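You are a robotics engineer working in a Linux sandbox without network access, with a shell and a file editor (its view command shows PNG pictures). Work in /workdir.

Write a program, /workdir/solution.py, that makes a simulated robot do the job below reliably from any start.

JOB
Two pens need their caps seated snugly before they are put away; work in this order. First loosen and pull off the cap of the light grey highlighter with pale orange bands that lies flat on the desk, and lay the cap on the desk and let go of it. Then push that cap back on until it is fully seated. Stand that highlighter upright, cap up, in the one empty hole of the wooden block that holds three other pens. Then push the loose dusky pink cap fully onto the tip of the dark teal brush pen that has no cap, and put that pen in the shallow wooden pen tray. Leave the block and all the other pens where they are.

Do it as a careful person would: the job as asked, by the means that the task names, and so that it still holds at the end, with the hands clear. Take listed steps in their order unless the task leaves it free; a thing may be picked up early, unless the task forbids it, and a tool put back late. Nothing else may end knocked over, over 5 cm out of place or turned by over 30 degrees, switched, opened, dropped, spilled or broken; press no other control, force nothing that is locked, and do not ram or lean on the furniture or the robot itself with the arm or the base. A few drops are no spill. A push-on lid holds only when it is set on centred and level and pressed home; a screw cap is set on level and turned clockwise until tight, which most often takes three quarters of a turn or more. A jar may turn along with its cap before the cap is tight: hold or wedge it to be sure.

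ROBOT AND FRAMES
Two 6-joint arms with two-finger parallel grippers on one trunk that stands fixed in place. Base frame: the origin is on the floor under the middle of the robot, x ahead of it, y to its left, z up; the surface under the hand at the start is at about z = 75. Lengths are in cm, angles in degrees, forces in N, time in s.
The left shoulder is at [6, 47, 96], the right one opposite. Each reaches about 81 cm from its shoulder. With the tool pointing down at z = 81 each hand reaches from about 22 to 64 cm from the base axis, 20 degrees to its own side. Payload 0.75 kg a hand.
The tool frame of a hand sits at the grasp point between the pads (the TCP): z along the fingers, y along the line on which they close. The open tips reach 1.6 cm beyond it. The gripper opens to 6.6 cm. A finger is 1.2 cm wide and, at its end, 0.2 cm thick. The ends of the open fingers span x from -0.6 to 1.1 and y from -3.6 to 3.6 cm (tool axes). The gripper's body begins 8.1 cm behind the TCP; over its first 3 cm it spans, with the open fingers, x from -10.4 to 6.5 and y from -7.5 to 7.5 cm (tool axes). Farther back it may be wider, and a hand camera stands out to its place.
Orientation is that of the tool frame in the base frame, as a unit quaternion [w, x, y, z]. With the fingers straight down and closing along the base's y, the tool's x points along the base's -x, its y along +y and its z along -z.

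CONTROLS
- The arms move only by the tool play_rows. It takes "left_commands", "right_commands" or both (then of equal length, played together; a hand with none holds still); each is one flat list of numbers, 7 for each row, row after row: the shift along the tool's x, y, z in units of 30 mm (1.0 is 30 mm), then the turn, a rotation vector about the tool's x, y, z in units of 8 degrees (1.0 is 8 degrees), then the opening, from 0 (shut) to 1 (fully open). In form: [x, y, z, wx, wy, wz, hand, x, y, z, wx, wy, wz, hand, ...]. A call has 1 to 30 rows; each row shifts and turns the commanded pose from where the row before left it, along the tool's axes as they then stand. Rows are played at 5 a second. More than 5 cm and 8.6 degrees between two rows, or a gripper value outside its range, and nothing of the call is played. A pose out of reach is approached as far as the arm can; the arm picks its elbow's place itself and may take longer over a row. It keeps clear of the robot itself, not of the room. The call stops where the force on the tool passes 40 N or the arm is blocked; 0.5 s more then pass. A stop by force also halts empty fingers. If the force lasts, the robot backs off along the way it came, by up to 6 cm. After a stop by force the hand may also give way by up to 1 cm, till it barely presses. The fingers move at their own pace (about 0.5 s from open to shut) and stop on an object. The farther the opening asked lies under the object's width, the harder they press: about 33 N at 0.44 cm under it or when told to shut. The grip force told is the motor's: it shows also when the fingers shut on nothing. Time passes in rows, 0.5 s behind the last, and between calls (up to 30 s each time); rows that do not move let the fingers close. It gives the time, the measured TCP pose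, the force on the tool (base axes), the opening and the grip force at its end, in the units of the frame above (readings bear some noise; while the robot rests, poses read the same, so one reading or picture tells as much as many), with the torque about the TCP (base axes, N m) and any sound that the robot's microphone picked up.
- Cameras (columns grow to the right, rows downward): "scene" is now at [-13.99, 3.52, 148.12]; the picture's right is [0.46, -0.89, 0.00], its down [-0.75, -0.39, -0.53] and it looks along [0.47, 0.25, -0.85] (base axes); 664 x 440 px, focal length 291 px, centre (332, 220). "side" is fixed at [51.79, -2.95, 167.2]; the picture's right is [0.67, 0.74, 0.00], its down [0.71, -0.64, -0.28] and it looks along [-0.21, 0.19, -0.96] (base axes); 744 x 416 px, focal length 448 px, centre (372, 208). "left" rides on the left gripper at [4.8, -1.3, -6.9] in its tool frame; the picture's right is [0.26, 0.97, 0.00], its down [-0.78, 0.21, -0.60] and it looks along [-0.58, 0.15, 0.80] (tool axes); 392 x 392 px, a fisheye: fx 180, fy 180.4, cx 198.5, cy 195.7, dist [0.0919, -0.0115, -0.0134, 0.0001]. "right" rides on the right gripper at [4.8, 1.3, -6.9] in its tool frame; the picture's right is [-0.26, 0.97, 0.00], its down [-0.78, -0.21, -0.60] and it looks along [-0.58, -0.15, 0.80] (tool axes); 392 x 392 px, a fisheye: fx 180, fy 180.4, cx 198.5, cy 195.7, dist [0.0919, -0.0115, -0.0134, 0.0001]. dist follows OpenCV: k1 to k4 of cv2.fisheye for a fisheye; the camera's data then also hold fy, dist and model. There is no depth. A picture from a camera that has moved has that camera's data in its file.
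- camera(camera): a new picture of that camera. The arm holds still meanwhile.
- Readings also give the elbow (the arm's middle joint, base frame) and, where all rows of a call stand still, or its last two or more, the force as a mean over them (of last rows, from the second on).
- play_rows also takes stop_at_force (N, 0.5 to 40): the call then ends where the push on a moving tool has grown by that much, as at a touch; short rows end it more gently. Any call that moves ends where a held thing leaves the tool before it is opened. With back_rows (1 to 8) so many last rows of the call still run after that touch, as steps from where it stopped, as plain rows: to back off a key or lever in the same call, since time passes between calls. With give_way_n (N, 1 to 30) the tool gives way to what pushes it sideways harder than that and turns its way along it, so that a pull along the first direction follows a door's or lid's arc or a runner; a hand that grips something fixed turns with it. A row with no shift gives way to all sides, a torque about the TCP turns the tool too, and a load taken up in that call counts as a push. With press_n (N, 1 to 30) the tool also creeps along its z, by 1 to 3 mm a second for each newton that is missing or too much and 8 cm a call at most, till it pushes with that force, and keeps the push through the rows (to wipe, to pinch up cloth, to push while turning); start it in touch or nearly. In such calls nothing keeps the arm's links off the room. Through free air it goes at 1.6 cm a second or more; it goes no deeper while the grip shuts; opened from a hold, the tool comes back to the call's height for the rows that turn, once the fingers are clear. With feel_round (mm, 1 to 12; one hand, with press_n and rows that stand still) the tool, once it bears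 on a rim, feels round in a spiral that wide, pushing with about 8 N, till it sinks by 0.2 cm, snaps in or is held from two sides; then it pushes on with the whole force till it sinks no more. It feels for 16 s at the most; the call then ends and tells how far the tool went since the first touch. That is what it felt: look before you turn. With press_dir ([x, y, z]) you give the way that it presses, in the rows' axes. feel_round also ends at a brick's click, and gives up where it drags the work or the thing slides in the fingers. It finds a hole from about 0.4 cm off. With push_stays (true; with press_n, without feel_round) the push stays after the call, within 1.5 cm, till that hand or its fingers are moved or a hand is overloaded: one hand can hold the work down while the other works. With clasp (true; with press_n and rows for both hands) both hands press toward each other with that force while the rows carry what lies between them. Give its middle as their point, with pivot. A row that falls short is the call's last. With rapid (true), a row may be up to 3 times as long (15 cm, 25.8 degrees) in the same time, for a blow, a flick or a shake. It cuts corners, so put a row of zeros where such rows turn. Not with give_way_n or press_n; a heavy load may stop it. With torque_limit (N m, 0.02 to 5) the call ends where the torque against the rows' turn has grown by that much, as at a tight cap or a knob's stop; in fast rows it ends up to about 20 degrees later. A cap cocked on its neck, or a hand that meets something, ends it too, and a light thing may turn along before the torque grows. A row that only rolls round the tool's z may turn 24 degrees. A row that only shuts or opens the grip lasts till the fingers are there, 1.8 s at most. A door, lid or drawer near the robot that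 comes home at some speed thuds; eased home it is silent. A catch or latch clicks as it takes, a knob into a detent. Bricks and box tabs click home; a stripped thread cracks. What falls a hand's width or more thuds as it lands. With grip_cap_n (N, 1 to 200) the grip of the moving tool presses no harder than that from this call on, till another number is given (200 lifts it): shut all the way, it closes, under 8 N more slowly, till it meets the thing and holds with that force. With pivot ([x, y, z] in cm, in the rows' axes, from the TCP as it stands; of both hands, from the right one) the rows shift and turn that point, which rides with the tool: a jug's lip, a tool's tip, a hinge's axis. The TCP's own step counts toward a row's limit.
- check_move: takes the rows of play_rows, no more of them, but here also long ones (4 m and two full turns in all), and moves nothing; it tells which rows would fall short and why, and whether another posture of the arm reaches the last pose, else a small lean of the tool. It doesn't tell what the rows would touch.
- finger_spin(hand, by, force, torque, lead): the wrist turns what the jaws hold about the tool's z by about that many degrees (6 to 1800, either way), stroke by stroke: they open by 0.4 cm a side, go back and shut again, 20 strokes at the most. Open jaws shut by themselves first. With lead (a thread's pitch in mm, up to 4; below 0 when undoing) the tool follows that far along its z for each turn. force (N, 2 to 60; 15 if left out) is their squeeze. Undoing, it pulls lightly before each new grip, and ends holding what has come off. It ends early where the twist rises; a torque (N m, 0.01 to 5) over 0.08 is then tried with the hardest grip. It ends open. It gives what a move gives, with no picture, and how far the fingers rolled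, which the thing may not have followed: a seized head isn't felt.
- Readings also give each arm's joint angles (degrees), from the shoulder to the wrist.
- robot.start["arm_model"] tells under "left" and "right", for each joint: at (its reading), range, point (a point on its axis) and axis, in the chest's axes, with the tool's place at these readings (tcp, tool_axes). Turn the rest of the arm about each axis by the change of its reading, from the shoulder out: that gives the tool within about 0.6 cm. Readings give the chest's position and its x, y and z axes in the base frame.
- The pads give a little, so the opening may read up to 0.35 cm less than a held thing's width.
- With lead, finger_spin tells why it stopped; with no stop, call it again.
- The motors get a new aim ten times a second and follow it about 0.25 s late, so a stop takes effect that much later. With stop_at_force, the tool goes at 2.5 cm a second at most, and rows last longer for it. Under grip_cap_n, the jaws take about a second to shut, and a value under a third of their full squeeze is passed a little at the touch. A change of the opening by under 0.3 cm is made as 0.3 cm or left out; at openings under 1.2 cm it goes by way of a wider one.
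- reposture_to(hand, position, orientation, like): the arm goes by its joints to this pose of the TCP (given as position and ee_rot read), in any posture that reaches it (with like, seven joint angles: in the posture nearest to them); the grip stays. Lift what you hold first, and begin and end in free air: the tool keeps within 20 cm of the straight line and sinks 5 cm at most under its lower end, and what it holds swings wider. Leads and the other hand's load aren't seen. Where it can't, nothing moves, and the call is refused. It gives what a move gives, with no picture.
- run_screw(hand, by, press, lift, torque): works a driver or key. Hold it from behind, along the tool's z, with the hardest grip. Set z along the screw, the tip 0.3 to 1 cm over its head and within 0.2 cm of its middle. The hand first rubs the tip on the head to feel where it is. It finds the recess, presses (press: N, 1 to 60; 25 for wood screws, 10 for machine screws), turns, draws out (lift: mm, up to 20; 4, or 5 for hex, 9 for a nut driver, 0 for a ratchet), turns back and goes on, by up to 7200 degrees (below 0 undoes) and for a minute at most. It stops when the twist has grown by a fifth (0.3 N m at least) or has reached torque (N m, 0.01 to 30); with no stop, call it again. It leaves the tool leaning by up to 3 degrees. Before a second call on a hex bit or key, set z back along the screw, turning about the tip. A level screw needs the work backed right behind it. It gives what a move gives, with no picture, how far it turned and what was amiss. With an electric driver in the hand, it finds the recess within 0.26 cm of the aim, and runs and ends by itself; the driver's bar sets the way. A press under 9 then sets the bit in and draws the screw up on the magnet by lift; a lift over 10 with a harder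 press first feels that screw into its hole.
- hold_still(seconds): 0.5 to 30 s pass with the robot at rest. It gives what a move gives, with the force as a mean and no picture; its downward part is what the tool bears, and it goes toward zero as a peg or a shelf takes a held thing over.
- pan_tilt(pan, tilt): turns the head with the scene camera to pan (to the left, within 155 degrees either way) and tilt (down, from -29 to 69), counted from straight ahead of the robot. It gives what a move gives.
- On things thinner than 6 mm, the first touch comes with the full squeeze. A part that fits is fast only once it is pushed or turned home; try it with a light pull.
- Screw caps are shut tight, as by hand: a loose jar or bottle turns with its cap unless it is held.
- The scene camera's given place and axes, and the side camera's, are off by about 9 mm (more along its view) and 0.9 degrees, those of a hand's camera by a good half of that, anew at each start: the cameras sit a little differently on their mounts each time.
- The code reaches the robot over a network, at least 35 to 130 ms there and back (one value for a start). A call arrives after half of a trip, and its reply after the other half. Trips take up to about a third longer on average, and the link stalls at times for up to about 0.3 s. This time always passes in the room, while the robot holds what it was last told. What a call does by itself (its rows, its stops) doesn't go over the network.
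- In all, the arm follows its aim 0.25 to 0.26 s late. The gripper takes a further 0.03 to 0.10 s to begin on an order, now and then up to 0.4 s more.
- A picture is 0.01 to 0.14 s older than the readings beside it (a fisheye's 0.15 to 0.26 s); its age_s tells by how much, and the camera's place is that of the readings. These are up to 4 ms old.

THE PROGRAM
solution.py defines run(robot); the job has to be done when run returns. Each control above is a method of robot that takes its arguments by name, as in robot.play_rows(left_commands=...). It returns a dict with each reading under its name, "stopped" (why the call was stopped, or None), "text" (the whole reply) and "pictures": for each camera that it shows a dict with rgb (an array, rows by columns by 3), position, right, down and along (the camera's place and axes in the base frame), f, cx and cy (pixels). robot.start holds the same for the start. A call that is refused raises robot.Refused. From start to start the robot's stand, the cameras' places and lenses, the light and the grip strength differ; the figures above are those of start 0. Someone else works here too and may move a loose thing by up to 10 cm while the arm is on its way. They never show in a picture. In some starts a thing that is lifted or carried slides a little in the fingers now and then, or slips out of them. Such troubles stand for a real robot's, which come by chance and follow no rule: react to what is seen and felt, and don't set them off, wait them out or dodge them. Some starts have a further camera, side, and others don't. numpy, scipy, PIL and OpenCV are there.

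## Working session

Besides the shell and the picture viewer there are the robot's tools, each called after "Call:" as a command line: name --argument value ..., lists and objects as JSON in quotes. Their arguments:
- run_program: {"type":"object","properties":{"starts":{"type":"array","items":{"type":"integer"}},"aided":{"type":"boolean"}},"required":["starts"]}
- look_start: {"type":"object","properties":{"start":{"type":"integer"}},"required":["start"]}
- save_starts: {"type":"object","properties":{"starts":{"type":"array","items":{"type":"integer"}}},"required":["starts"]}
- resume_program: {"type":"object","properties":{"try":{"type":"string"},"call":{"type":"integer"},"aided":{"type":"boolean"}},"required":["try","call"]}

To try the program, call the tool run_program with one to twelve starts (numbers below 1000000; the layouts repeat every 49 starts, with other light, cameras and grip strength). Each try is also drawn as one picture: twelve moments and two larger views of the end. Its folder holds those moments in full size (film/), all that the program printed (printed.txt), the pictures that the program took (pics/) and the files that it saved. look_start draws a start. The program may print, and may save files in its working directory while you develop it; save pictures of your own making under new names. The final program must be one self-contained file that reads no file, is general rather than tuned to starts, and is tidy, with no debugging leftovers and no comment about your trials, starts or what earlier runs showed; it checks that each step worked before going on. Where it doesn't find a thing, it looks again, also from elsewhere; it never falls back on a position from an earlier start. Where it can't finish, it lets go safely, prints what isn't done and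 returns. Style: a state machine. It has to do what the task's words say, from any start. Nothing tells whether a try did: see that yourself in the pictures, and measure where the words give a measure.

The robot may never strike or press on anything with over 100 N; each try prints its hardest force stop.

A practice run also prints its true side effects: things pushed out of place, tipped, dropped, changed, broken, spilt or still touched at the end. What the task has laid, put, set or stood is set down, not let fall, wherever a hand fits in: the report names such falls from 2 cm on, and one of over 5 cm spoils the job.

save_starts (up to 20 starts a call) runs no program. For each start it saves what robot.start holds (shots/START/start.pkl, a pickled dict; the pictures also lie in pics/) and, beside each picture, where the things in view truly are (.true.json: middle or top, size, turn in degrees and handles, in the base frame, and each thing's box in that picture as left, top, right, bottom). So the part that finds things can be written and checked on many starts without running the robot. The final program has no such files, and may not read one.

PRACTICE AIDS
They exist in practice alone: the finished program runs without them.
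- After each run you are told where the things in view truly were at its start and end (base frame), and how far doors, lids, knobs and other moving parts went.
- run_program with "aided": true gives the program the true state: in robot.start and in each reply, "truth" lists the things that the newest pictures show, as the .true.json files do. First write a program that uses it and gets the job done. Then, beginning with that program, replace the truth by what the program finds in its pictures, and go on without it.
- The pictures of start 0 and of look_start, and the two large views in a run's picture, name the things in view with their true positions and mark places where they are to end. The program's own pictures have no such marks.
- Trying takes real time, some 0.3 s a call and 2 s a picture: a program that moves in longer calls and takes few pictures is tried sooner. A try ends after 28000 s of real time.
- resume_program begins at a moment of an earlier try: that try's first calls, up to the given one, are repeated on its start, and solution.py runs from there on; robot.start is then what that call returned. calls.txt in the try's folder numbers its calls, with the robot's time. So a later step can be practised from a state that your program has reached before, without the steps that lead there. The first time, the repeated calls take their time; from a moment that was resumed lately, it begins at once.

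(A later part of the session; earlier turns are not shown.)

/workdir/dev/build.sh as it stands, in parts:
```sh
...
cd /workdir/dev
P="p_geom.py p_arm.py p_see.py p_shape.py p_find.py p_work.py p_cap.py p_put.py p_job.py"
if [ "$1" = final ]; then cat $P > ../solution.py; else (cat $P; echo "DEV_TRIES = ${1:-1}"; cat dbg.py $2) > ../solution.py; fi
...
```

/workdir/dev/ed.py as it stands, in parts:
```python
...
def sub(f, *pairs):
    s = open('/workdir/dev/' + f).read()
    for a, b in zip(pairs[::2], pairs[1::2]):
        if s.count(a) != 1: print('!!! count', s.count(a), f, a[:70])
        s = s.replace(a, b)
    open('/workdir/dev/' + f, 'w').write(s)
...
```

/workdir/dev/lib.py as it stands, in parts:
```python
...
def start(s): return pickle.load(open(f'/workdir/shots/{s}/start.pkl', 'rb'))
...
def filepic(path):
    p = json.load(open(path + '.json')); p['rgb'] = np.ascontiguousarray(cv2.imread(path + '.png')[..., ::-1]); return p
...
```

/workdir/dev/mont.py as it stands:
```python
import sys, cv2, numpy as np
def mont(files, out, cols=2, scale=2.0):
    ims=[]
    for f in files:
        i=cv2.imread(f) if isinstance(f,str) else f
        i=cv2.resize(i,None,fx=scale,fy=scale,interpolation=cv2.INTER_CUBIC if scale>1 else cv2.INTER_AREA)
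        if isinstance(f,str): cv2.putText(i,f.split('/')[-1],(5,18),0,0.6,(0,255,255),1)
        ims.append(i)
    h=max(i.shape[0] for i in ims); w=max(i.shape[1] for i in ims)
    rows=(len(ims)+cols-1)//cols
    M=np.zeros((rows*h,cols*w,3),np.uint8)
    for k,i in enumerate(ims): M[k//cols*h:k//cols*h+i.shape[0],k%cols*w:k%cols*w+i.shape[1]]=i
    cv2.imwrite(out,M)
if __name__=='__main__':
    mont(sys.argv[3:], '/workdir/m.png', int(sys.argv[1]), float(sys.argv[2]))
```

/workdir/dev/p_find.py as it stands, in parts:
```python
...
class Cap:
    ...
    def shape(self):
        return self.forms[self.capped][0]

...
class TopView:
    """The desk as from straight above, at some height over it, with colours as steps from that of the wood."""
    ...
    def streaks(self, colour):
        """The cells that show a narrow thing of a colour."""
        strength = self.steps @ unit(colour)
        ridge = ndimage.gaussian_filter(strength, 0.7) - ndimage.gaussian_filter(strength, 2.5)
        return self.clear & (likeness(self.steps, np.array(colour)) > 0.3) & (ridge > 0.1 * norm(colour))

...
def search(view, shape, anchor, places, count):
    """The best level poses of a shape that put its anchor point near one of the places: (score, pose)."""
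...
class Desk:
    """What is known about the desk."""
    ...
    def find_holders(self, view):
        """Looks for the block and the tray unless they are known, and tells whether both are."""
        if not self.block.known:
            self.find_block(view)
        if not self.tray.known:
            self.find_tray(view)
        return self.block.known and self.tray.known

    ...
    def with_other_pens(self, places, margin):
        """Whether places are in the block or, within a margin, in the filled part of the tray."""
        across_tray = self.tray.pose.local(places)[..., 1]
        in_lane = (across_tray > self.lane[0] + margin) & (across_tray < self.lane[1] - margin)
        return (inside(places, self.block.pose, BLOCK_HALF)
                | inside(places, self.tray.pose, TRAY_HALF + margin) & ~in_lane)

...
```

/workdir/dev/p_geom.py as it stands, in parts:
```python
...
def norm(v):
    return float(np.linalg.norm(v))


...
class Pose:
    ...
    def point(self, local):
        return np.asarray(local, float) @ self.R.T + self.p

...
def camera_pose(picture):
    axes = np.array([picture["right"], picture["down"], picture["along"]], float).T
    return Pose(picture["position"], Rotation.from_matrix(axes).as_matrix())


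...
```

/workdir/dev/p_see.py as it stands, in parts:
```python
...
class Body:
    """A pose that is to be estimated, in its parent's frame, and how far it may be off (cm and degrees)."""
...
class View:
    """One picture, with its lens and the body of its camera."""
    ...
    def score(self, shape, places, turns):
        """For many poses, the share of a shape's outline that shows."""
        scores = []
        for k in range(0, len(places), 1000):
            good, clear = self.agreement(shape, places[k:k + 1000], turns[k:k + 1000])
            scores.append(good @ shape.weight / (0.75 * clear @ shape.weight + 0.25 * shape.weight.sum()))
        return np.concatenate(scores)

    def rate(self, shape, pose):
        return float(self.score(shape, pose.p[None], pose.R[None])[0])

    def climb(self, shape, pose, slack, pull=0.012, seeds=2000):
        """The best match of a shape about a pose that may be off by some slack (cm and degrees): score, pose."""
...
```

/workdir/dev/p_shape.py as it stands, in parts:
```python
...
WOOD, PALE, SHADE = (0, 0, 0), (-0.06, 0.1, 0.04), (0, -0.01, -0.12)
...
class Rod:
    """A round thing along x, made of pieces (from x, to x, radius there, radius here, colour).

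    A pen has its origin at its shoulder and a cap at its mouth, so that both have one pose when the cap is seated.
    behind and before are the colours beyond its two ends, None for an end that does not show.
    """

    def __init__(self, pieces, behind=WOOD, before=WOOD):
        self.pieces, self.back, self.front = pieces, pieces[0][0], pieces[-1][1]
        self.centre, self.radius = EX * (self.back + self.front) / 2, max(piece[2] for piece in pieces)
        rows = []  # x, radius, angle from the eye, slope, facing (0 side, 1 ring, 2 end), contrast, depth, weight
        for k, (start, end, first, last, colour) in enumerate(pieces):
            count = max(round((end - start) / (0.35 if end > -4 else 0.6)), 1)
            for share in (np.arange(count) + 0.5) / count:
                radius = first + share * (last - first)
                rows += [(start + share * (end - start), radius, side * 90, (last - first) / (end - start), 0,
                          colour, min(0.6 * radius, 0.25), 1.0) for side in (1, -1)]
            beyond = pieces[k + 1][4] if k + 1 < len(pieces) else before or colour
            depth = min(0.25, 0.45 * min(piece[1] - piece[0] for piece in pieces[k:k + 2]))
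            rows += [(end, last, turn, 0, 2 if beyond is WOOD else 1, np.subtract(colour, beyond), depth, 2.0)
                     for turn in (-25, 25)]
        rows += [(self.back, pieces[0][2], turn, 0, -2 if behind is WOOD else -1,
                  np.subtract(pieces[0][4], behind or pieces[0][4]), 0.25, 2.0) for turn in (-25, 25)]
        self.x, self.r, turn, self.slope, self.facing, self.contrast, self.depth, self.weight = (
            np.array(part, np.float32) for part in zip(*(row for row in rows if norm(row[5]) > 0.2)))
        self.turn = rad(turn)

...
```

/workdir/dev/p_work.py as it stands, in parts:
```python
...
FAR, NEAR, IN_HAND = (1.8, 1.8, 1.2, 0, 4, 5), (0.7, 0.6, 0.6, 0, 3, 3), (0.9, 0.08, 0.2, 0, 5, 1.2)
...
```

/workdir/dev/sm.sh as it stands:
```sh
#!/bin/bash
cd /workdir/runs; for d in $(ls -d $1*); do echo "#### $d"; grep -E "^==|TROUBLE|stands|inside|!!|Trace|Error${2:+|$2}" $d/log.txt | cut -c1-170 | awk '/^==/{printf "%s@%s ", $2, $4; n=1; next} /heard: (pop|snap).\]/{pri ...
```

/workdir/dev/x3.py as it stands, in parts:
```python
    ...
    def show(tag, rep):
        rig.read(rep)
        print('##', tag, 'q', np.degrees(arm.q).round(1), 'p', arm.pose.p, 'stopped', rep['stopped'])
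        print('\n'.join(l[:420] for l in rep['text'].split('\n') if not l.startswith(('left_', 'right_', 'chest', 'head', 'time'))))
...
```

```bash
cd /workdir/dev; ./sm.sh 028 'FAULT|find |recognised|block |tray ' | sed -n '/start4/,/start7/p' | cut -c1-260
```

```text
#### 028_start4
prepare@0 survey@4 
  block ('[52.49 -4.13 80.8 ] hd 89.0 el 0.0', np.float64(-3.9), 0.73)
  tray (array([-12.  ,  -2.25]), '[33.51 13.73 76.6 ] hd -0.3 el -0.0', 0.62)
  find highlighter True [ 55.38 -15.23  75.55] hd -1.0 el -0.0 0.65 true [54.2, -13.0, 75.6] y-90.0 t90
uncap@6 
  recognised highlighter True [ 55.17 -14.5   75.55] hd -1.0 el 0.0 true [54.2, -13.0, 75.6] y-90.0 t90
pop' lay_cap@56 
  recognised highlighter's cap False [38.05 32.72 75.55] hd -0.2 el -0.0 true [38.0, 33.1, 75.7] y172.0 t91
recap@74 
  recognised highlighter's cap False [38.   32.69 75.55] hd -0.5 el -0.0 true [38.0, 33.1, 75.7] y172.0 t91
  !! FAULT drop recap highlighter 2 [ 36.19 -25.39  89.33]
  !! 91 play_rows None ['heard: thud']
  TROUBLE 92 the highlighter slipped out of the fingers
recover@92 
  recognised highlighter's cap False [34.86 35.59 75.55] hd 89.6 el 0.0 true [34.5, 35.1, 75.7] y-98.0 t91
clear@109 survey@109 
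  find highlighter True [ 36.18 -28.61  75.55] hd 87.6 el -0.0 0.74 true [35.6, -26.4, 75.6] y-3.0 t90
examine@111 
  recognised highlighter False [ 35.82 -27.09  75.55] hd 88.3 el 0.0 true [35.6, -26.4, 75.6] y-3.0 t90
clear@114 survey@115 
  find highlighter True [ 36.17 -28.65  75.55] hd 87.4 el -0.0 0.74 true [35.6, -26.4, 75.6] y-3.0 t90
  find highlighter's cap True [51.88 10.68 75.55] hd -179.3 el -0.0 0.66 true [34.5, 35.1, 75.7] y-98.0 t91
recap@117 
  recognised highlighter False [ 35.82 -27.09  75.55] hd 88.2 el 0.0 true [35.6, -26.4, 75.6] y-3.0 t90
  recognised highlighter's cap False [50.47 11.55 75.55] hd 0.9 el -0.0 
  recognised highlighter's cap False [49.66 12.   75.55] hd 1.9 el -0.0 
  TROUBLE 258 the highlighter does not show where it should be
recover@258 
  recognised highlighter's cap False [29.15 -9.39 75.55] hd 90.6 el -0.0 
  recognised highlighter False [ 41.21 -17.8   75.55] hd 179.8 el 0.0 true [41.2, -17.6, 75.5] y88.0 t90
clear@294 survey@294 
  find highlighter True [ 41.79 -19.75  75.55] hd 178.0 el 0.0 0.73 true [41.2, -17.6, 75.5] y88.0 t90
  find highlighter's cap True [ 29.81 -10.79  75.55] hd 88.6 el -0.0 0.64 true [34.5, 35.1, 75.7] y-98.0 t91
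recap@296 
  recognised highlighter False [ 41.36 -18.65  75.55] hd 179.5 el 0.0 true [41.2, -17.6, 75.5] y88.0 t90
  recognised highlighter's cap False [29.36 -9.88 75.55] hd 88.9 el -0.0 
  !! 322 play_rows stopped in row 10 (left hand): the force on the tool passed its limit at 40 N (the readings are from after the stop); the commanded pose is now the mea
  TROUBLE 324 a move ended early: stopped in row 10 (left hand): the force on the tool passed its limit at 40 N (the readings are from after the stop); the commanded pose
recover@324 
  recognised highlighter False [ 34.69 -30.04  75.54] hd -59.8 el 0.1 true [34.4, -29.5, 75.5] y-149.0 t90
clear@342 survey@342 
  find highlighter True [ 34.93 -31.58  75.55] hd -59.2 el 0.0 0.71 true [34.4, -29.5, 75.5] y-149.0 t90
  find highlighter's cap True [ 29.76 -10.96  75.55] hd 86.1 el -0.0 0.64 true [34.5, 35.1, 75.7] y-98.0 t91
recap@344 
  recognised highlighter False [ 34.73 -30.81  75.55] hd -59.5 el 0.0 true [34.4, -29.5, 75.5] y-149.0 t90
  recognised highlighter's cap False [29.3  -9.93 75.55] hd 87.0 el -0.0 true [34.5, 35.1, 75.7] y-98.0 t91
  !! 369 play_rows stopped in row 9 (left hand): the force on the tool passed its limit at 40 N (the readings are from after the stop); the commanded pose is now the meas
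  TROUBLE 371 a move ended early: stopped in row 9 (left hand): the force on the tool passed its limit at 40 N (the readings are from after the stop); the commanded pose 
recover@371 
  recognised highlighter False [ 40.92 -23.81  75.55] hd -59.8 el 0.1 true [40.8, -23.3, 75.6] y-149.0 t90
clear@391 survey@391 
  find highlighter True [ 41.33 -25.41  75.55] hd -59.1 el 0.0 0.71 true [40.8, -23.3, 75.6] y-149.0 t90
  find highlighter's cap True [30.66 -6.56 75.55] hd -92.0 el -0.0 0.62 true [34.5, 35.1, 75.7] y-98.0 t91
recap@393 
  recognised highlighter's cap False [29.93 -8.19 75.55] hd 86.7 el 0.0 
  recognised highlighter False [ 40.97 -24.52  75.55] hd -59.4 el 0.0 true [40.8, -23.3, 75.6] y-149.0 t90
  recognised highlighter's cap False [29.53 -8.84 75.55] hd 87.2 el -0.0 true [34.5, 35.1, 75.7] y-98.0 t91
  !! 425 play_rows stopped in row 6 (left hand): the force on the tool passed its limit at 40 N (the readings are from after the stop); the commanded pose is now the meas
  TROUBLE 427 a move ended early: stopped in row 6 (left hand): the force on the tool passed its limit at 40 N (the readings are from after the stop); the commanded pose 
recover@427 
  recognised highlighter False [ 35.12 -30.04  75.55] hd 119.9 el 0.0 true [35.1, -30.2, 75.5] y28.0 t90
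clear@447 survey@447 
  find highlighter True [ 35.64 -32.47  75.55] hd 118.5 el -0.0 0.73 true [35.1, -30.2, 75.5] y28.0 t90
  find highlighter's cap True [30.27 -8.5  75.55] hd -91.7 el -0.0 0.59 true [34.5, 35.1, 75.7] y-98.0 t91
recap@449 
  recognised highlighter's cap False [29.63 -9.5  75.55] hd -93.3 el -0.0 
  recognised highlighter's cap False [ 37.68 -11.84  75.55] hd 150.2 el -0.0 
  recognised highlighter False [ 35.28 -30.94  75.55] hd 119.6 el -0.0 true [35.1, -30.2, 75.5] y28.0 t90
  recognised highlighter's cap False [ 37.39 -11.93  75.55] hd 151.0 el -0.0 
  TROUBLE 523 the highlighter does not show where it should be
give_up@523 recover@523 
  recognised highlighter's cap False [39.41 39.88 75.55] hd -29.6 el 0.0 true [34.5, 35.1, 75.7] y-98.0 t91
  recognised highlighter False [ 40.75 -18.05  75.55] hd -89.8 el 0.0 true [40.8, -17.6, 75.6] y180.0 t90

#### 028_start5
prepare@0 survey@4 
  block ('[49.71  2.46 80.8 ] hd 92.1 el 0.0', np.float64(-3.9), 0.74)
  tray (array([ 2.25, 12.  ]), '[31.27 20.33 76.6 ] hd 179.3 el 0.0', 0.56)
  find highlighter True [52.86 -8.55 75.55] hd -1.2 el -0.0 0.64 true [54.2, -8.0, 75.6] y-90.0 t90
uncap@6 
  recognised highlighter True [54.04 -8.55 75.55] hd -0.2 el -0.0 true [54.2, -8.0, 75.6] y-90.0 t90
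pop' lay_cap@56 
  recognised highlighter's cap False [31.28 -9.25 75.55] hd 89.5 el -0.0 true [30.3, -9.7, 75.5] y-5.0 t91
recap@75 
  recognised highlighter's cap False [30.81 -9.24 75.55] hd 89.3 el -0.0 true [30.3, -9.7, 75.5] y-5.0 t91
snap stand@149 
  recognised highlighter True [ 32.61 -11.53  75.55] hd -59.9 el 0.1 true [32.5, -10.5, 75.6] y-150.0 t90
  recognised highlighter True [ 32.68 -11.22  75.55] hd -59.4 el 0.1 true [32.5, -10.5, 75.6] y-150.0 t90
  stands 188 held 0.12 [ 0.18  0.09 -0.06]
  !! FAULT drop stand highlighter 2 [50.29 -3.54 92.07]
  TROUBLE 192 the highlighter slipped out of the fingers
recover@192 clear@197 inspect@197 
  stands 200 free 0.1 [ 0.13  0.12 -0.06]
  stands 201 free 0.11 [ 0.15  0.16 -0.07]
  TROUBLE 201 the highlighter does not stand in the block
recover@201 clear@205 survey@205 
  find highlighter True [51.78 17.44 75.55] hd -1.9 el 0.0 0.48 true [50.0, -3.3, 81.2] y-69.0 t0
examine@207 
  find highlighter True [55.23 19.17 75.55] hd 6.4 el 0.0 0.4 true [50.0, -3.3, 81.2] y-69.0 t0
  TROUBLE 211 the highlighter does not lie where it was seen
recover@211 clear@215 survey@215 
  find highlighter True [54.02 -4.1  75.55] hd -3.1 el -0.0 0.46 true [50.0, -3.3, 81.2] y-69.0 t0
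examine@217 
  find highlighter True [49.49 -6.37 75.55] hd -109.8 el 0.0 0.33 true [50.2, -3.1, 81.2] y-60.0 t11
  TROUBLE 221 the highlighter does not lie where it was seen
recover@221 clear@225 survey@225 
  find highlighter True [ 71.07 -16.2   75.55] hd -156.8 el 0.0 0.39 true [50.2, -3.1, 81.2] y-60.0 t11
examine@227 
  find highlighter False False False true [50.2, -3.1, 81.2] y-60.0 t11
  TROUBLE 230 the highlighter does not lie where it was seen
recover@230 clear@234 survey@234 
  find highlighter True [52.17 17.43 75.55] hd -1.8 el -0.0 0.48 true [50.2, -3.1, 81.2] y-60.0 t11
examine@236 
  find highlighter True [55.41 19.   75.55] hd 6.1 el -0.0 0.42 true [50.2, -3.1, 81.2] y-60.0 t11
  TROUBLE 239 the highlighter does not lie where it was seen
give_up@239 recover@239 
#### 028_start6
prepare@0 survey@4 
  block ('[50.97  7.81 80.8 ] hd 89.7 el 0.0', np.float64(-3.9), 0.74)
  tray (array([-12.  ,  -2.25]), '[32.52 26.   76.6 ] hd -0.8 el -0.0', 0.59)
  find highlighter True [53.88 -3.13 75.55] hd -1.5 el 0.0 0.66 true [54.2, -3.0, 75.6] y-90.0 t90
  !! FAULT moved block [-3.63  3.74  0.  ]
uncap@6 
  recognised highlighter True [54.28 -3.01 75.55] hd -0.9 el -0.0 true [54.2, -3.0, 75.6] y-90.0 t90
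pop' lay_cap@60 
  recognised highlighter's cap False [35.4  -6.32 75.55] hd 90.2 el 0.0 true [35.5, -6.0, 75.7] y-102.0 t91
recap@80 
  recognised highlighter's cap False [35.47 -6.32 75.55] hd 90.3 el 0.0 true [35.5, -6.0, 75.7] y-102.0 t91
snap stand@149 
  recognised highlighter True [ 38.15 -14.78  75.54] hd 119.9 el 0.1 true [37.9, -15.5, 75.6] y32.0 t90
  recognised highlighter True [ 37.57 -15.12  75.54] hd 120.4 el 0.2 true [37.9, -15.5, 75.6] y32.0 t90
  stands 185 held 0.08 [ 0.18  0.01 -0.05]
  TROUBLE 189 the block does not show where it should be
   see failed 189 right block 0.28
recover@189 
  recognised highlighter True [34.72 -8.73 75.55] hd -59.8 el -0.0 true [34.0, -8.7, 75.6] y-148.0 t90
clear@209 survey@209 
  block ('[50.94  7.79 80.8 ] hd 90.0 el 0.0', np.float64(-3.9), 0.74)
  find highlighter True [33.17 -9.07 75.55] hd -59.4 el 0.0 0.68 true [34.0, -8.7, 75.6] y-148.0 t90
  !! FAULT moved tray [-1.95 -6.71  0.  ]
stand@211 
  recognised highlighter True [33.95 -8.84 75.55] hd -59.9 el -0.0 true [34.0, -8.7, 75.6] y-148.0 t90
  stands 228 held 0.03 [-0.13  0.04  0.05]
  stands 251 free 0.61 [ 0.06 -0.1  -0.01]
clear@251 survey@254 
  find brush pen True [54.01 22.78 75.5 ] hd 179.4 el 0.0 0.74 true [54.1, 23.0, 75.5] y-90.0 t90
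  find pink cap True [34.97  7.08 75.64] hd -179.6 el 0.0 0.79 
cap_brush@256 
  recognised brush pen False [54.22 23.05 75.5 ] hd -179.3 el 0.0 true [54.1, 23.0, 75.5] y-90.0 t90
  recognised pink cap False [34.95  7.26 75.64] hd 178.9 el -0.0 true [35.6, 7.0, 75.6] y-90.0 t91
snap put_in_tray@335 
  inside False [-0.65 -0.62] true [34.7, 10.2, 75.6] y102.0 t90
  TROUBLE 356 the brush pen lies on the tray's rim
recover@356 clear@359 survey@359 
  find brush pen True [33.62 10.2  75.64] hd -168.4 el 0.0 0.82 true [34.7, 10.2, 75.6] y102.0 t90
put_in_tray@361 
  recognised brush pen True [33.88 10.3  75.64] hd -167.3 el -0.0 true [34.7, 10.2, 75.6] y102.0 t90
  inside True [-0.13  0.75] true [34.1, 11.0, 75.6] y100.0 t90
clear@395 inspect@396 
  stands 400 free 0.61 [ 0.04 -0.11 -0.01]
  stands 401 free 0.6 [ 0.13 -0.09  0.04]
clear@401 
#### 028_start7
```

```bash
cd /workdir/runs; for d in 027_* 028_start{2,3,6,7}; do echo "## $d"; sed -n '/^== put_in_tray/,/^== clear/p' $d/log.txt | grep -E "^   look|lane|inside" | cut -c1-80 | tr '\n' '|' | sed 's/   look//g'; echo; done; ls 028_start4/pics | head -80 | tr '\n' ' '
```

```text
## 027_start14
  lane [-4.35 -5.29 -0.46] hd 160.0 el 0.0 [0.87 1.26]| 306 [0.42, 0.68]| 308 [0.37, 0.65]| 311 [0.35, 0.67]| 322 [0.62]|  inside True [0.83 1.24] true [33.6, 13.8, 76.1] y-109.0 t90|
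## 027_start23
  lane [ 4.35  5.54 -0.46] hd -20.0 el 0.0 [0.87 1.01]| 283 [0.4, 0.64]| 285 [0.36, 0.63]| 287 [0.33, 0.65]| 298 [0.49]|  inside True [0.63 0.96] true [33.8, 13.6, 76.1] y-110.0 t90|
## 027_start26
  lane [-4.4  -8.8  -0.46] hd -162.0 el 0.0 [0.78 1.07]| 322 [0.53, 0.63]| 325 [0.45, 0.65]| 327 [0.44, 0.64]| 337 [0.62]|  inside True [0.74 1.01] true [33.5, 14.0, 76.1] y-72.0 t90|
## 027_start27
  lane [-4.35 -8.71 -0.46] hd -160.0 el 0.0 [0.87 1.01]| 300 [0.46, 0.38]| 303 [0.43, 0.45]| 306 [0.46, 0.42]| 317 [0.57]|  inside True [0.63 0.49] true [33.8, 8.6, 76.1] y-70.0 t90|
## 027_start28
  lane [ 4.35  5.54 -0.46] hd -20.0 el 0.0 [0.87 1.01]| 317 [0.5, 0.67]| 319 [0.42, 0.69]| 322 [0.42, 0.7]| 333 [0.68]|  inside True [0.73 0.75] true [33.7, 13.5, 76.1] y-110.0 t90|
## 027_start30
  lane [-4.35 -8.71 -0.46] hd -160.0 el 0.0 [0.87 1.01]| 283 [0.41, 0.52]| 285 [0.37, 0.54]| 288 [0.43, 0.61]| 300 [0.57]|  inside True [0.73 0.94] true [33.6, 13.9, 76.1] y-71.0 t90|
## 028_start2
  lane [-4.4   5.95 -0.46] hd -162.0 el 0.0 [0.78 1.07]| 351 [0.34, 0.71]| 354 [0.34, 0.72]| 356 [0.35, 0.68]| 366 [0.57]|  inside True [0.05 0.92] true [33.2, 13.1, 76.1] y106.0 t90|
## 028_start3
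  lane [ 4.35  5.54 -0.46] hd -20.0 el 0.0 [0.87 1.01]| 391 [0.47, 0.64]| 394 [0.45, 0.67]| 396 [0.36, 0.71]| 408 [0.59]|  inside True [0.75 1.05] true [33.7, 18.6, 76.1] y-110.0 t90|
## 028_start6
  lane [-4.35 -8.71 -0.46] hd -160.0 el 0.0 [0.87 1.01]| 341 [0.33, 0.65]| 343 [0.3, 0.75]| 345 [0.3, 0.73]| 356 [0.4]|  inside False [-0.65 -0.62] true [34.7, 10.2, 75.6] y102.0 t90| 363 [0.89]| 367 [0.84]| 370 [0.81]| 376 [0.71]|  lane [-4.35 -8.71 -0.46] hd -160.0 el 0.0 [0.87 1.01]| 378 [0.29, 0.61]| 380 [0.31, 0.68]| 383 [0.31, 0.64]| 395 [0.39]|  inside True [-0.13  0.75] true [34.1, 11.0, 75.6] y100.0 t90|
## 028_start7
  lane [ 4.35  8.71 -0.46] hd 20.0 el 0.0 [0.87 1.01]| 495 [0.39, 0.63]| 498 [0.36, 0.59]| 501 [0.38, 0.58]| 512 [0.52]|  inside True [0.77 0.41] true [33.7, 8.5, 76.1] y-70.0 t90|
000_left.json 000_left.png 000_right.json 000_right.png 000_scene.json 000_scene.png 000_side.json 000_side.png 002_left.json 002_left.png 005_right.json 005_right.png 007_scene.json 007_scene.png 014_right.json 014_right.png 019_right.json 019_right.png 022_right.json 022_right.png 030_right.json 030_right.png 042_right.json 042_right.png 043_left.json 043_left.png 048_right.json 048_right.png 049_left.json 049_left.png 054_right.json 054_right.png 055_left.json 055_left.png 057_right.json 057_right.png 058_left.json 058_left.png 071_right.json 071_right.png 072_left.json 072_left.png 095_left.json 095_left.png 097_left.json 097_left.png 100_left.json 100_left.png 104_left.json 104_left.png 112_left.json 112_left.png 134_left.json 134_left.png 137_scene.json 137_scene.png 140_right.json 140_right.png 144_scene.json 144_scene.png 146_right.json 146_right.png 151_right.json 151_right.png 154_right.json 154_right.png 162_right.json 162_right.png 165_left.json 165_left.png 169_left.json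 169_left.png 172_left.json 172_left.png 177_left.json 177_left.png 184_left.json 184_left.png 189_right.json 189_right.png 
```

```bash
cd /workdir/runs; for d in 027_* 028_start{2,3,6,7}; do echo "## $d"; sed -n '/^== stand/,$p' $d/log.txt | sed -n '/behind/,$p' | sed '/^== cap_brush/,/^== inspect/d' | grep -E "^   look" | cut -c9-80 | tr '\n' '|' ; echo; done | cut -c1-700; cat /workdir/dev/lib.py | head -60
```

```text
## 027_start14
176 [0.63]|180 [0.63, 0.46, 0.57, 0.36]|184 [0.59, 0.48, 0.46, 0.31]|187 [0.4, 0.35, 0.5, 0.34]|190 [0.42, 0.36, 0.49, 0.35]|193 [0.37, 0.28, 0.44, 0.38]|197 [0.42]|327 [0.38]|328 [0.41]|
## 027_start23
166 [0.63]|170 [0.62, 0.47, 0.53, 0.33]|173 [0.59, 0.47, 0.56, 0.31]|176 [0.62, 0.5, 0.59, 0.29]|179 [0.62, 0.49, 0.58, 0.29]|183 [0.61, 0.49, 0.59, 0.29]|186 [0.44, 0.34, 0.55, 0.32]|189 [0.45, 0.34, 0.54, 0.35]|192 [0.43, 0.33, 0.51, 0.37]|196 [0.42]|303 [0.43]|304 [0.44]|
## 027_start26
201 [0.64]|205 [0.64, 0.47, 0.49, 0.39]|209 [0.56, 0.5, 0.52, 0.32]|212 [0.42, 0.36, 0.53, 0.35]|215 [0.42, 0.34, 0.51, 0.38]|218 [0.41, 0.23, 0.45, 0.38]|222 [0.44]|342 [0.48]|343 [0.48]|
## 027_start27
182 [0.64]|186 [0.63, 0.29, 0.56, 0.38]|190 [0.51, 0.48, 0.54, 0.34]|194 [0.53, 0.5, 0.51, 0.33]|197 [0.55, 0.47, 0.51, 0.32]|200 [0.39, 0.36, 0.51, 0.34]|203 [0.39, 0.33, 0.48, 0.37]|206 [0.37, 0.37, 0.44, 0.4]|210 [0.41]|322 [0.42]|323 [0.41]|
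## 027_start28
208 [0.65]|212 [0.65, 0.49, 0.55, 0.36]|216 [0.6, 0.51, 0.48, 0.32]|219 [0.61, 0.5, 0.48, 0.32]|222 [0.43, 0.35, 0.5, 0.35]|225 [0.45, 0.35, 0.52, 0.39]|228 [0.43, 0.33, 0.47, 0.4]|232 [0.46]|338 [0.44]|339 [0.45]|
## 027_start30
165 [0.62]|169 [0.66, 0.4, 0.55, 0.34]|173 [0.57, 0.45, 0.48, 0.33]|177 [0.61, 0.49, 0.46, 0.31]|180 [0.44, 0.39, 0.5, 0.33]|183 [0.44, 0.37, 0.43, 0.34]|186 [0.38, 0.29, 0.42, 0.34]|190 [0.42]|305 [0.41]|306 [0.42]|
## 028_start2
205 [0.58]|209 [0.6, 0.28, 0.59, 0.44]|213 [0.48, 0.43, 0.5, 0.38]|217 [0.57, 0.52, 0.5, 0.37]|220 [0.38, 0.35, 0.48, 0.4]|223 [0.36, 0.34, 0.46, 0.43]|226 [0.33, 0.38, 0.43, 0.27]|230 [0.37]|372 [0.38]|373 [0.41]|
## 028_start3
258 [0.61]|262 [0.59, 0.51, 0.57, 0.32]|266 [0.55, 0.49, 0.52, 0.27]|269 [0.56, 0.51, 0.51, 0.27]|272 [0.36, 0.34, 0.52, 0.28]|275 [0.37, 0.34, 0.5, 0.28]|278 [0.31, 0.34, 0.45, 0.3]|282 [0.37]|413 [0.37]|414 [0.38]|
## 028_start6
185 [0.65]|208 [0.86]|213 [0.86]|216 [0.92]|219 [0.91]|225 [0.85]|228 [0.65]|232 [0.64, 0.55, 0.64, 0.41]|235 [0.58, 0.52, 0.59, 0.33]|238 [0.61, 0.53, 0.58, 0.33]|241 [0.44, 0.38, 0.6, 0.35]|244 [0.45, 0.35, 0.57, 0.36]|247 [0.43, 0.32, 0.51, 0.4]|251 [0.45]|400 [0.44]|401 [0.45]|
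## 028_start7
316 [0.6]|320 [0.63, 0.46, 0.49, 0.33]|324 [0.5, 0.54, 0.46, 0.35]|328 [0.55, 0.51, 0.46, 0.31]|332 [0.56, 0.54, 0.45, 0.32]|335 [0.39, 0.4, 0.51, 0.34]|338 [0.38, 0.34, 0.49, 0.36]|341 [0.34, 0.3, 0.48, 0.38]|345 [0.39]|517 [0.37]|518 [0.38]|
import sys, os, pickle, json, glob, time
for f in os.environ.get('PARTS', 'p_geom p_arm p_see p_shape p_find p_work p_cap p_put p_job').split():
    exec(compile(open(f'/workdir/dev/{f}.py').read(), f + '.py', 'exec'))
np.set_printoptions(precision=2, suppress=True, linewidth=200)
from mont import mont
def tool(rep, side):
    w, x, y, z = rep[side + '_ee_rot']; return Pose(rep[side + '_position'], Rotation.from_quat([x, y, z, w]).as_matrix())
def campose(p):
    return Pose(p['position'], Rotation.from_matrix(np.array([p['right'], p['down'], p['along']]).T).as_matrix())
def shots(folder):
    """(n, side, picture, last readings, truth)"""
    st, log = pickle.load(open(f'/workdir/runs/{folder}/log.pkl', 'rb'))
    last = st; out = [(0, c, p, st, {t['name']: t for t in st.get('truth', [])}) for c, p in st['pictures'].items()]
    for n, name, kw, rep in log:
        if 'left_position' in rep: last = rep
        for c, p in rep.get('pictures', {}).items(): out.append((n, c, p, last, {t['name']: t for t in rep.get('truth', [])}))
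    return out
def start(s): return pickle.load(open(f'/workdir/shots/{s}/start.pkl', 'rb'))
def overlay(view, items, Z=3, reach=2.5, crop=None, text=''):
    im = cv2.resize(np.ascontiguousarray(view.rgb[..., ::-1].astype(np.uint8)), None, fx=Z, fy=Z, interpolation=cv2.INTER_CUBIC)
    cs, _ = cv2.findContours(cv2.resize((view.clear > .5).astype(np.uint8), None, fx=Z, fy=Z, interpolation=cv2.INTER_NEAREST), cv2.RETR_LIST, cv2.CHAIN_APPROX_NONE)
    cv2.drawContours(im, cs, -1, (200, 120, 0), 1)
    allp = []
    for shape, pose in items:
        S = Sight(view, shape, Body(pose)); S.measure(pose, reach); px = S.outline(pose)[1]; allp.append(px)
        for p, t, g in zip(px, S.targets, np.sqrt(S.weights / shape.weight)):
            a = tuple(np.round(((p + .5) * Z - .5) * 16).clip(-1e5, 1e5).astype(int).tolist()); b = tuple(np.round(((t + .5) * Z - .5) * 16).clip(-1e5, 1e5).astype(int).tolist())
            if g > .25: cv2.line(im, a, b, (255, 0, 255), 1, cv2.LINE_AA, 4)
            cv2.circle(im, a, 20, (0, int(255 * min(1, 2 * g)), int(255 * min(1, 2 - 2 * g))), -1, cv2.LINE_AA, 4)
    if crop:
        allp = np.vstack(allp); c = (np.clip(allp, 0, np.array(view.rgb.shape[1::-1])).max(0) + np.clip(allp, 0, np.array(view.rgb.shape[1::-1])).min(0)) / 2 * Z
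        im = cv2.getRectSubPix(im, (int(crop[0] * Z), int(crop[1] * Z)), (float(round(c[0])) + .5, float(round(c[1])) + .5))
    cv2.putText(im, text, (4, 14), 0, .45, (0, 0, 0), 3); cv2.putText(im, text, (4, 14), 0, .45, (255, 255, 255), 1)
    return im
def filepic(path):
    p = json.load(open(path + '.json')); p['rgb'] = np.ascontiguousarray(cv2.imread(path + '.png')[..., ::-1]); return p
I0 = Pose([0, 0, 0], np.eye(3))
_cal = {}
def mount(s, side):
    if (s, side) not in _cal:
        st = start(s) if isinstance(s, int) else pickle.load(open(f'/workdir/runs/{s}/log.pkl', 'rb'))[0]
        p = st['pictures'][side]; m = tool(st, side).inverse() * campose(p)
        v = View(p, Body(m)); b = Body(I0, [.5, .5, .5, .3, .3, .3]); S = Sight(v, fingertips(st[side + '_gripper_width']), b)
        S.measure(v.climb(S.shape, I0, [.5, .5, .5, .3, .3, .3])[1], 2.5); fit([S]); _cal[s, side] = b.pose.inverse() * m
    return _cal[s, side]
def rectify(view, pose, x0, x1, S=60, half=1.0):
    e = pose.local(view.camera.place().p); t = unit(np.cross(EX, e))
    xs = np.arange(x0, x1, 1 / S); ys = np.arange(-half, half, 1 / S)
    P = pose.point(xs[None, :, None] * EX + ys[:, None, None] * t)
    im = cv2.remap(np.ascontiguousarray(view.rgb[..., ::-1].astype(np.uint8)), view.pixels(P).astype(np.float32), None, cv2.INTER_CUBIC)
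    return im
def drawprof(im, rod, x0, S=60, half=1.0):
    im = im.copy()
    for a, b, r0, r1, c in rod.pieces:
        for sg in (1, -1): cv2.line(im, (int((a - x0) * S), int((half + sg * r0) * S)), (int((b - x0) * S), int((half + sg * r1) * S)), (0, 255, 0), 1)
        cv2.line(im, (int((a - x0) * S), int((half + r0) * S)), (int((a - x0) * S), int((half + r0) * S) + 8), (0, 255, 0), 1)
    for k in range(int(np.ceil(x0)), int(x0 + im.shape[1] / S) + 1):
        cv2.line(im, (int((k - x0) * S), 0), (int((k - x0) * S), 8), (0, 0, 0), 1); cv2.putText(im, str(k), (int((k - x0) * S) + 2, 14), 0, .4, (0, 0, 0), 1)
    return im
def tagged(folder):
```

```bash
cd /workdir/dev; cat ed.py; rm -rf bak3; mkdir bak3; cp p_*.py dbg.py bak3/; cat > /tmp/e.py <<'EOF'
from ed import *
sub('p_shape.py',
'''    behind and before are the colours beyond its two ends, None for an end that does not show.
    """

    def __init__(self, pieces, behind=WOOD, before=WOOD):''',
'''    behind and before are the colours beyond its two ends, None for an end that does not show. Where it lies alone,
    sides that run on beyond its ends count against it.
    """

    def __init__(self, pieces, behind=WOOD, before=WOOD, alone=False):''',
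'''        self.x, self.r, turn, self.slope''',
'''        if alone:
            rows += [(end + way * beyond, self.radius, side * 90, 0, 0, piece[4], 0.25, -3.0)
                     for end, way, piece in ((self.back, -1, pieces[0]), (self.front, 1, pieces[-1]))
                     for beyond, side in product((0.9, 1.3, 1.7, 2.1), (1, -1))]
        self.x, self.r, turn, self.slope''')
sub('p_see.py',
'''        scores = []
''','''        scores, worth = [], np.maximum(shape.weight, 0)
''',
'''(0.75 * clear @ shape.weight + 0.25 * shape.weight.sum())''','''(0.75 * clear @ worth + 0.25 * worth.sum())''')
EOF
PYTHONPATH=. python /tmp/e.py
cat > t17.py <<'EOF'
from lib import *
import re
run='028_start4'
st=start(4) if os.path.exists('/workdir/shots/4') else None
for n in ('137','144'):
    p=filepic(f'/workdir/runs/{run}/pics/{n}_scene'); v=View(p,Body(camera_pose(p)))
    d=Desk(); d.find_holders(v)
    for thing in (d.marker.cap,d.brush.cap):
      for alone in (False,True):
        sh=Rod(thing.pieces,alone=alone); top=TopView(v,sh.radius); pl=top.places[top.streaks(thing.colour)]; pl=pl[~d.with_other_pens(pl,.6)]
        print(n,thing.name,alone,[(round(s,2),*q.point(sh.centre)[:2].round().tolist()) for s,q in search(v,sh,sh.centre,pl,8)])
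EOF
export OMP_NUM_THREADS=1; python t17.py
```

```text
import sys
def sub(f, *pairs):
    s = open('/workdir/dev/' + f).read()
    for a, b in zip(pairs[::2], pairs[1::2]):
        if s.count(a) != 1: print('!!! count', s.count(a), f, a[:70])
        s = s.replace(a, b)
    open('/workdir/dev/' + f, 'w').write(s)
def between(f, a, b, new):
    s = open('/workdir/dev/' + f).read()
    i = s.index(a); j = s.index(b, i + 1) if b else len(s)
    open('/workdir/dev/' + f, 'w').write(s[:i] + new + s[j:])
137 highlighter's cap False [(0.65, 52.0, 11.0), (0.61, 57.0, 11.0), (0.62, 52.0, 11.0), (0.6, 57.0, 11.0), (0.58, 60.0, 11.0), (0.57, 60.0, 11.0), (0.54, 36.0, -30.0), (0.6, 49.0, 11.0)]
137 highlighter's cap True [(0.51, 52.0, 11.0), (0.51, 36.0, -30.0), (0.52, 54.0, 11.0), (0.48, 57.0, 11.0), (0.48, 52.0, 11.0), (0.5, 35.0, 33.0), (0.47, 35.0, 33.0), (0.48, 51.0, 11.0)]
137 pink cap False [(0.75, 36.0, -5.0), (0.48, 35.0, -5.0), (0.43, 59.0, -6.0), (0.38, 64.0, -6.0), (0.43, 35.0, -5.0), (0.72, 36.0, -5.0), (0.32, 61.0, -6.0), (0.64, 36.0, -5.0)]
137 pink cap True [(0.75, 36.0, -5.0), (0.43, 35.0, -5.0), (0.41, 35.0, -5.0), (0.37, 59.0, -6.0), (0.67, 36.0, -5.0), (0.63, 36.0, -5.0), (0.33, 64.0, -6.0), (0.3, 60.0, -6.0)]
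144 highlighter's cap False [(0.66, 52.0, 11.0), (0.62, 52.0, 11.0), (0.61, 57.0, 11.0), (0.6, 56.0, 11.0), (0.59, 49.0, 11.0), (0.6, 57.0, 11.0), (0.59, 50.0, 11.0), (0.52, 36.0, -30.0)]
144 highlighter's cap True [(0.51, 54.0, 11.0), (0.5, 58.0, 11.0), (0.48, 55.0, 11.0), (0.47, 58.0, 11.0), (0.5, 35.0, 33.0), (0.5, 36.0, -30.0), (0.47, 35.0, 33.0), (0.48, 51.0, 11.0)]
144 pink cap False [(0.75, 36.0, -5.0), (0.48, 35.0, -5.0), (0.42, 59.0, -6.0), (0.37, 64.0, -7.0), (0.44, 35.0, -5.0), (0.72, 36.0, -5.0), (0.32, 61.0, -6.0), (0.64, 36.0, -5.0)]
144 pink cap True [(0.74, 36.0, -5.0), (0.41, 35.0, -5.0), (0.42, 35.0, -5.0), (0.38, 59.0, -6.0), (0.68, 36.0, -5.0), (0.63, 36.0, -5.0), (0.28, 61.0, -6.0), (0.31, 64.0, -6.0)]
```

View /workdir/runs/028_start4/pics/144_scene.png

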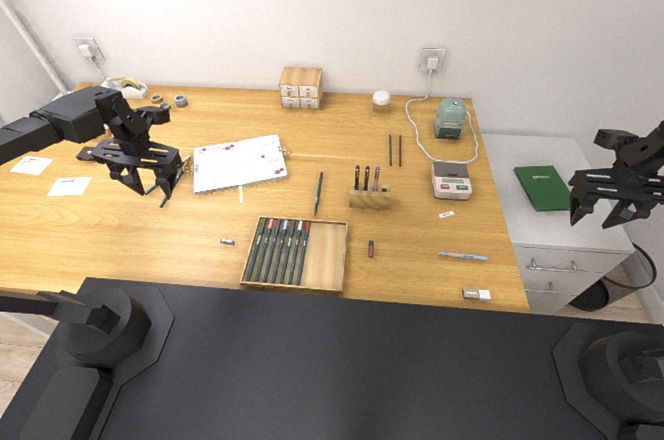

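```bash
cd /workdir/dev; cat > t17.py <<'EOF'
from lib import *
import re
run='028_start4'
for n in ('137','144'):
    p=filepic(f'/workdir/runs/{run}/pics/{n}_scene'); v=View(p,Body(camera_pose(p)))
    d=Desk(); d.find_holders(v)
    for thing in (d.marker.cap,d.brush.cap):
        sh=Rod(thing.pieces); al=Rod(thing.pieces,alone=True); top=TopView(v,sh.radius); pl=top.places[top.streaks(thing.colour)]; pl=pl[~d.with_other_pens(pl,.6)]
        t=time.time(); print(n,thing.name,[(round(s,2),round(v.rate(al,q),2),*q.point(sh.centre)[:2].round().tolist()) for s,q in search(v,sh,sh.centre,pl,20)], time.time()-t)
for n,place in (('165',(50.47,11.55)),('169',(49.66,12)),('112',(34.86,35.59)),('134',(34.86,35.59)),('100',(38,32.7))):
    p=filepic(f'/workdir/runs/{run}/pics/{n}_left'); v=View(p,Body(camera_pose(p)))
    thing=Desk().marker.cap; sh=Rod(thing.pieces); al=Rod(thing.pieces,alone=True)
    top=TopView(v,sh.radius); pl=top.places[top.streaks(thing.colour)]; pl=pl[np.linalg.norm(pl[:,:2]-place,axis=1)<6]
    r=[v.climb(sh,q,FAR) for s,q in search(v,sh,sh.centre,pl,6)]
    print(n,[(round(s,2),round(v.rate(al,q),2),*q.point(sh.centre)[:2].round().tolist()) for s,q in r])
EOF
export OMP_NUM_THREADS=1; python t17.py; ls ../shots | tr '\n' ' '
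```

```text
137 highlighter's cap [(0.65, -0.44, 52.0, 11.0), (0.61, -0.54, 57.0, 11.0), (0.62, -0.49, 52.0, 11.0), (0.6, -0.53, 57.0, 11.0), (0.58, -0.24, 60.0, 11.0), (0.57, -0.24, 60.0, 11.0), (0.54, 0.12, 36.0, -30.0), (0.6, -0.03, 49.0, 11.0), (0.53, 0.19, 36.0, -30.0), (0.51, -0.01, 36.0, -33.0), (0.49, 0.31, 66.0, -7.0), (0.5, 0.5, 35.0, 33.0), (0.47, 0.01, 36.0, -32.0), (0.47, 0.47, 35.0, 33.0), (0.6, -0.07, 50.0, 11.0), (0.52, 0.01, 36.0, -30.0), (0.46, 0.28, 66.0, -7.0), (0.49, 0.32, 36.0, -30.0), (0.4, 0.34, 49.0, -26.0), (0.4, 0.14, 36.0, -25.0)] 0.5402851104736328
137 pink cap [(0.75, 0.75, 36.0, -5.0), (0.48, 0.43, 35.0, -5.0), (0.43, 0.18, 59.0, -6.0), (0.38, 0.09, 64.0, -6.0), (0.43, 0.37, 35.0, -5.0), (0.72, 0.72, 36.0, -5.0), (0.32, 0.09, 61.0, -6.0), (0.64, 0.63, 36.0, -5.0), (0.3, -0.05, 70.0, -14.0), (0.4, 0.39, 35.0, -5.0), (0.31, 0.22, 36.0, -26.0), (0.29, -0.03, 36.0, -27.0), (0.41, 0.2, 59.0, -6.0), (0.4, 0.31, 59.0, -6.0), (0.22, 0.12, 64.0, -0.0), (0.36, 0.17, 64.0, -7.0), (0.21, 0.21, 37.0, -27.0), (0.23, 0.2, 70.0, -13.0), (0.27, 0.26, 62.0, -6.0), (0.19, 0.19, 65.0, -0.0)] 0.3923773765563965
144 highlighter's cap [(0.66, -0.42, 52.0, 11.0), (0.62, -0.46, 52.0, 11.0), (0.61, -0.51, 57.0, 11.0), (0.6, -0.55, 56.0, 11.0), (0.59, -0.04, 49.0, 11.0), (0.6, -0.51, 57.0, 11.0), (0.59, -0.06, 50.0, 11.0), (0.52, 0.15, 36.0, -30.0), (0.57, -0.28, 60.0, 11.0), (0.53, 0.38, 36.0, -30.0), (0.5, 0.11, 36.0, -30.0), (0.49, 0.29, 66.0, -7.0), (0.5, 0.5, 35.0, 33.0), (0.47, 0.47, 35.0, 33.0), (0.5, 0.0, 36.0, -33.0), (0.47, 0.12, 36.0, -33.0), (0.5, 0.1, 36.0, -30.0), (0.45, 0.26, 66.0, -7.0), (0.43, 0.38, 36.0, -33.0), (0.39, 0.33, 49.0, -26.0)] 0.5664618015289307
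144 pink cap [(0.75, 0.74, 36.0, -5.0), (0.48, 0.42, 35.0, -5.0), (0.42, 0.21, 59.0, -6.0), (0.37, -0.06, 64.0, -7.0), (0.44, 0.39, 35.0, -5.0), (0.72, 0.72, 36.0, -5.0), (0.32, 0.1, 61.0, -6.0), (0.64, 0.63, 36.0, -5.0), (0.29, -0.1, 71.0, -14.0), (0.38, 0.38, 35.0, -5.0), (0.29, -0.03, 36.0, -27.0), (0.29, 0.2, 36.0, -26.0), (0.41, 0.3, 59.0, -6.0), (0.42, 0.23, 59.0, -6.0), (0.29, 0.28, 61.0, -6.0), (0.31, 0.31, 65.0, -6.0), (0.21, 0.21, 65.0, -0.0), (0.22, 0.01, 62.0, 10.0), (0.29, 0.29, 59.0, -6.0), (0.22, 0.21, 69.0, -13.0)] 0.40467071533203125
165 [(0.57, -0.33, 51.0, 13.0), (0.58, 0.22, 58.0, 13.0), (0.57, -0.45, 50.0, 13.0), (0.58, 0.19, 57.0, 13.0), (0.54, -0.01, 47.0, 13.0), (0.51, -0.53, 53.0, 13.0)]
169 [(0.56, 0.49, 53.0, 13.0), (0.55, 0.48, 48.0, 12.0), (0.55, -0.46, 54.0, 12.0), (0.56, 0.01, 48.0, 12.0), (0.58, -0.41, 50.0, 12.0), (0.58, 0.06, 57.0, 13.0)]
112 [(0.46, 0.46, 36.0, 33.0), (0.45, 0.44, 36.0, 34.0), (0.39, 0.39, 35.0, 32.0), (0.41, 0.32, 36.0, 33.0), (0.41, 0.39, 38.0, 32.0), (0.41, 0.41, 37.0, 34.0)]
134 [(0.86, 0.86, 35.0, 36.0), (0.72, 0.72, 35.0, 36.0), (0.86, 0.86, 35.0, 36.0), (0.81, 0.81, 35.0, 36.0), (0.71, 0.71, 35.0, 36.0), (0.68, 0.68, 35.0, 35.0)]
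100 [(0.81, 0.81, 38.0, 33.0), (0.76, 0.76, 38.0, 33.0), (0.81, 0.81, 38.0, 33.0), (0.72, 0.72, 38.0, 33.0), (0.42, 0.42, 36.0, 34.0), (0.36, 0.36, 38.0, 33.0)]
0 1 10 11 12 13 14 15 16 17 18 19 2 20 21 22 23 24 25 26 27 28 29 3 4 5 6 7 8 9 
```

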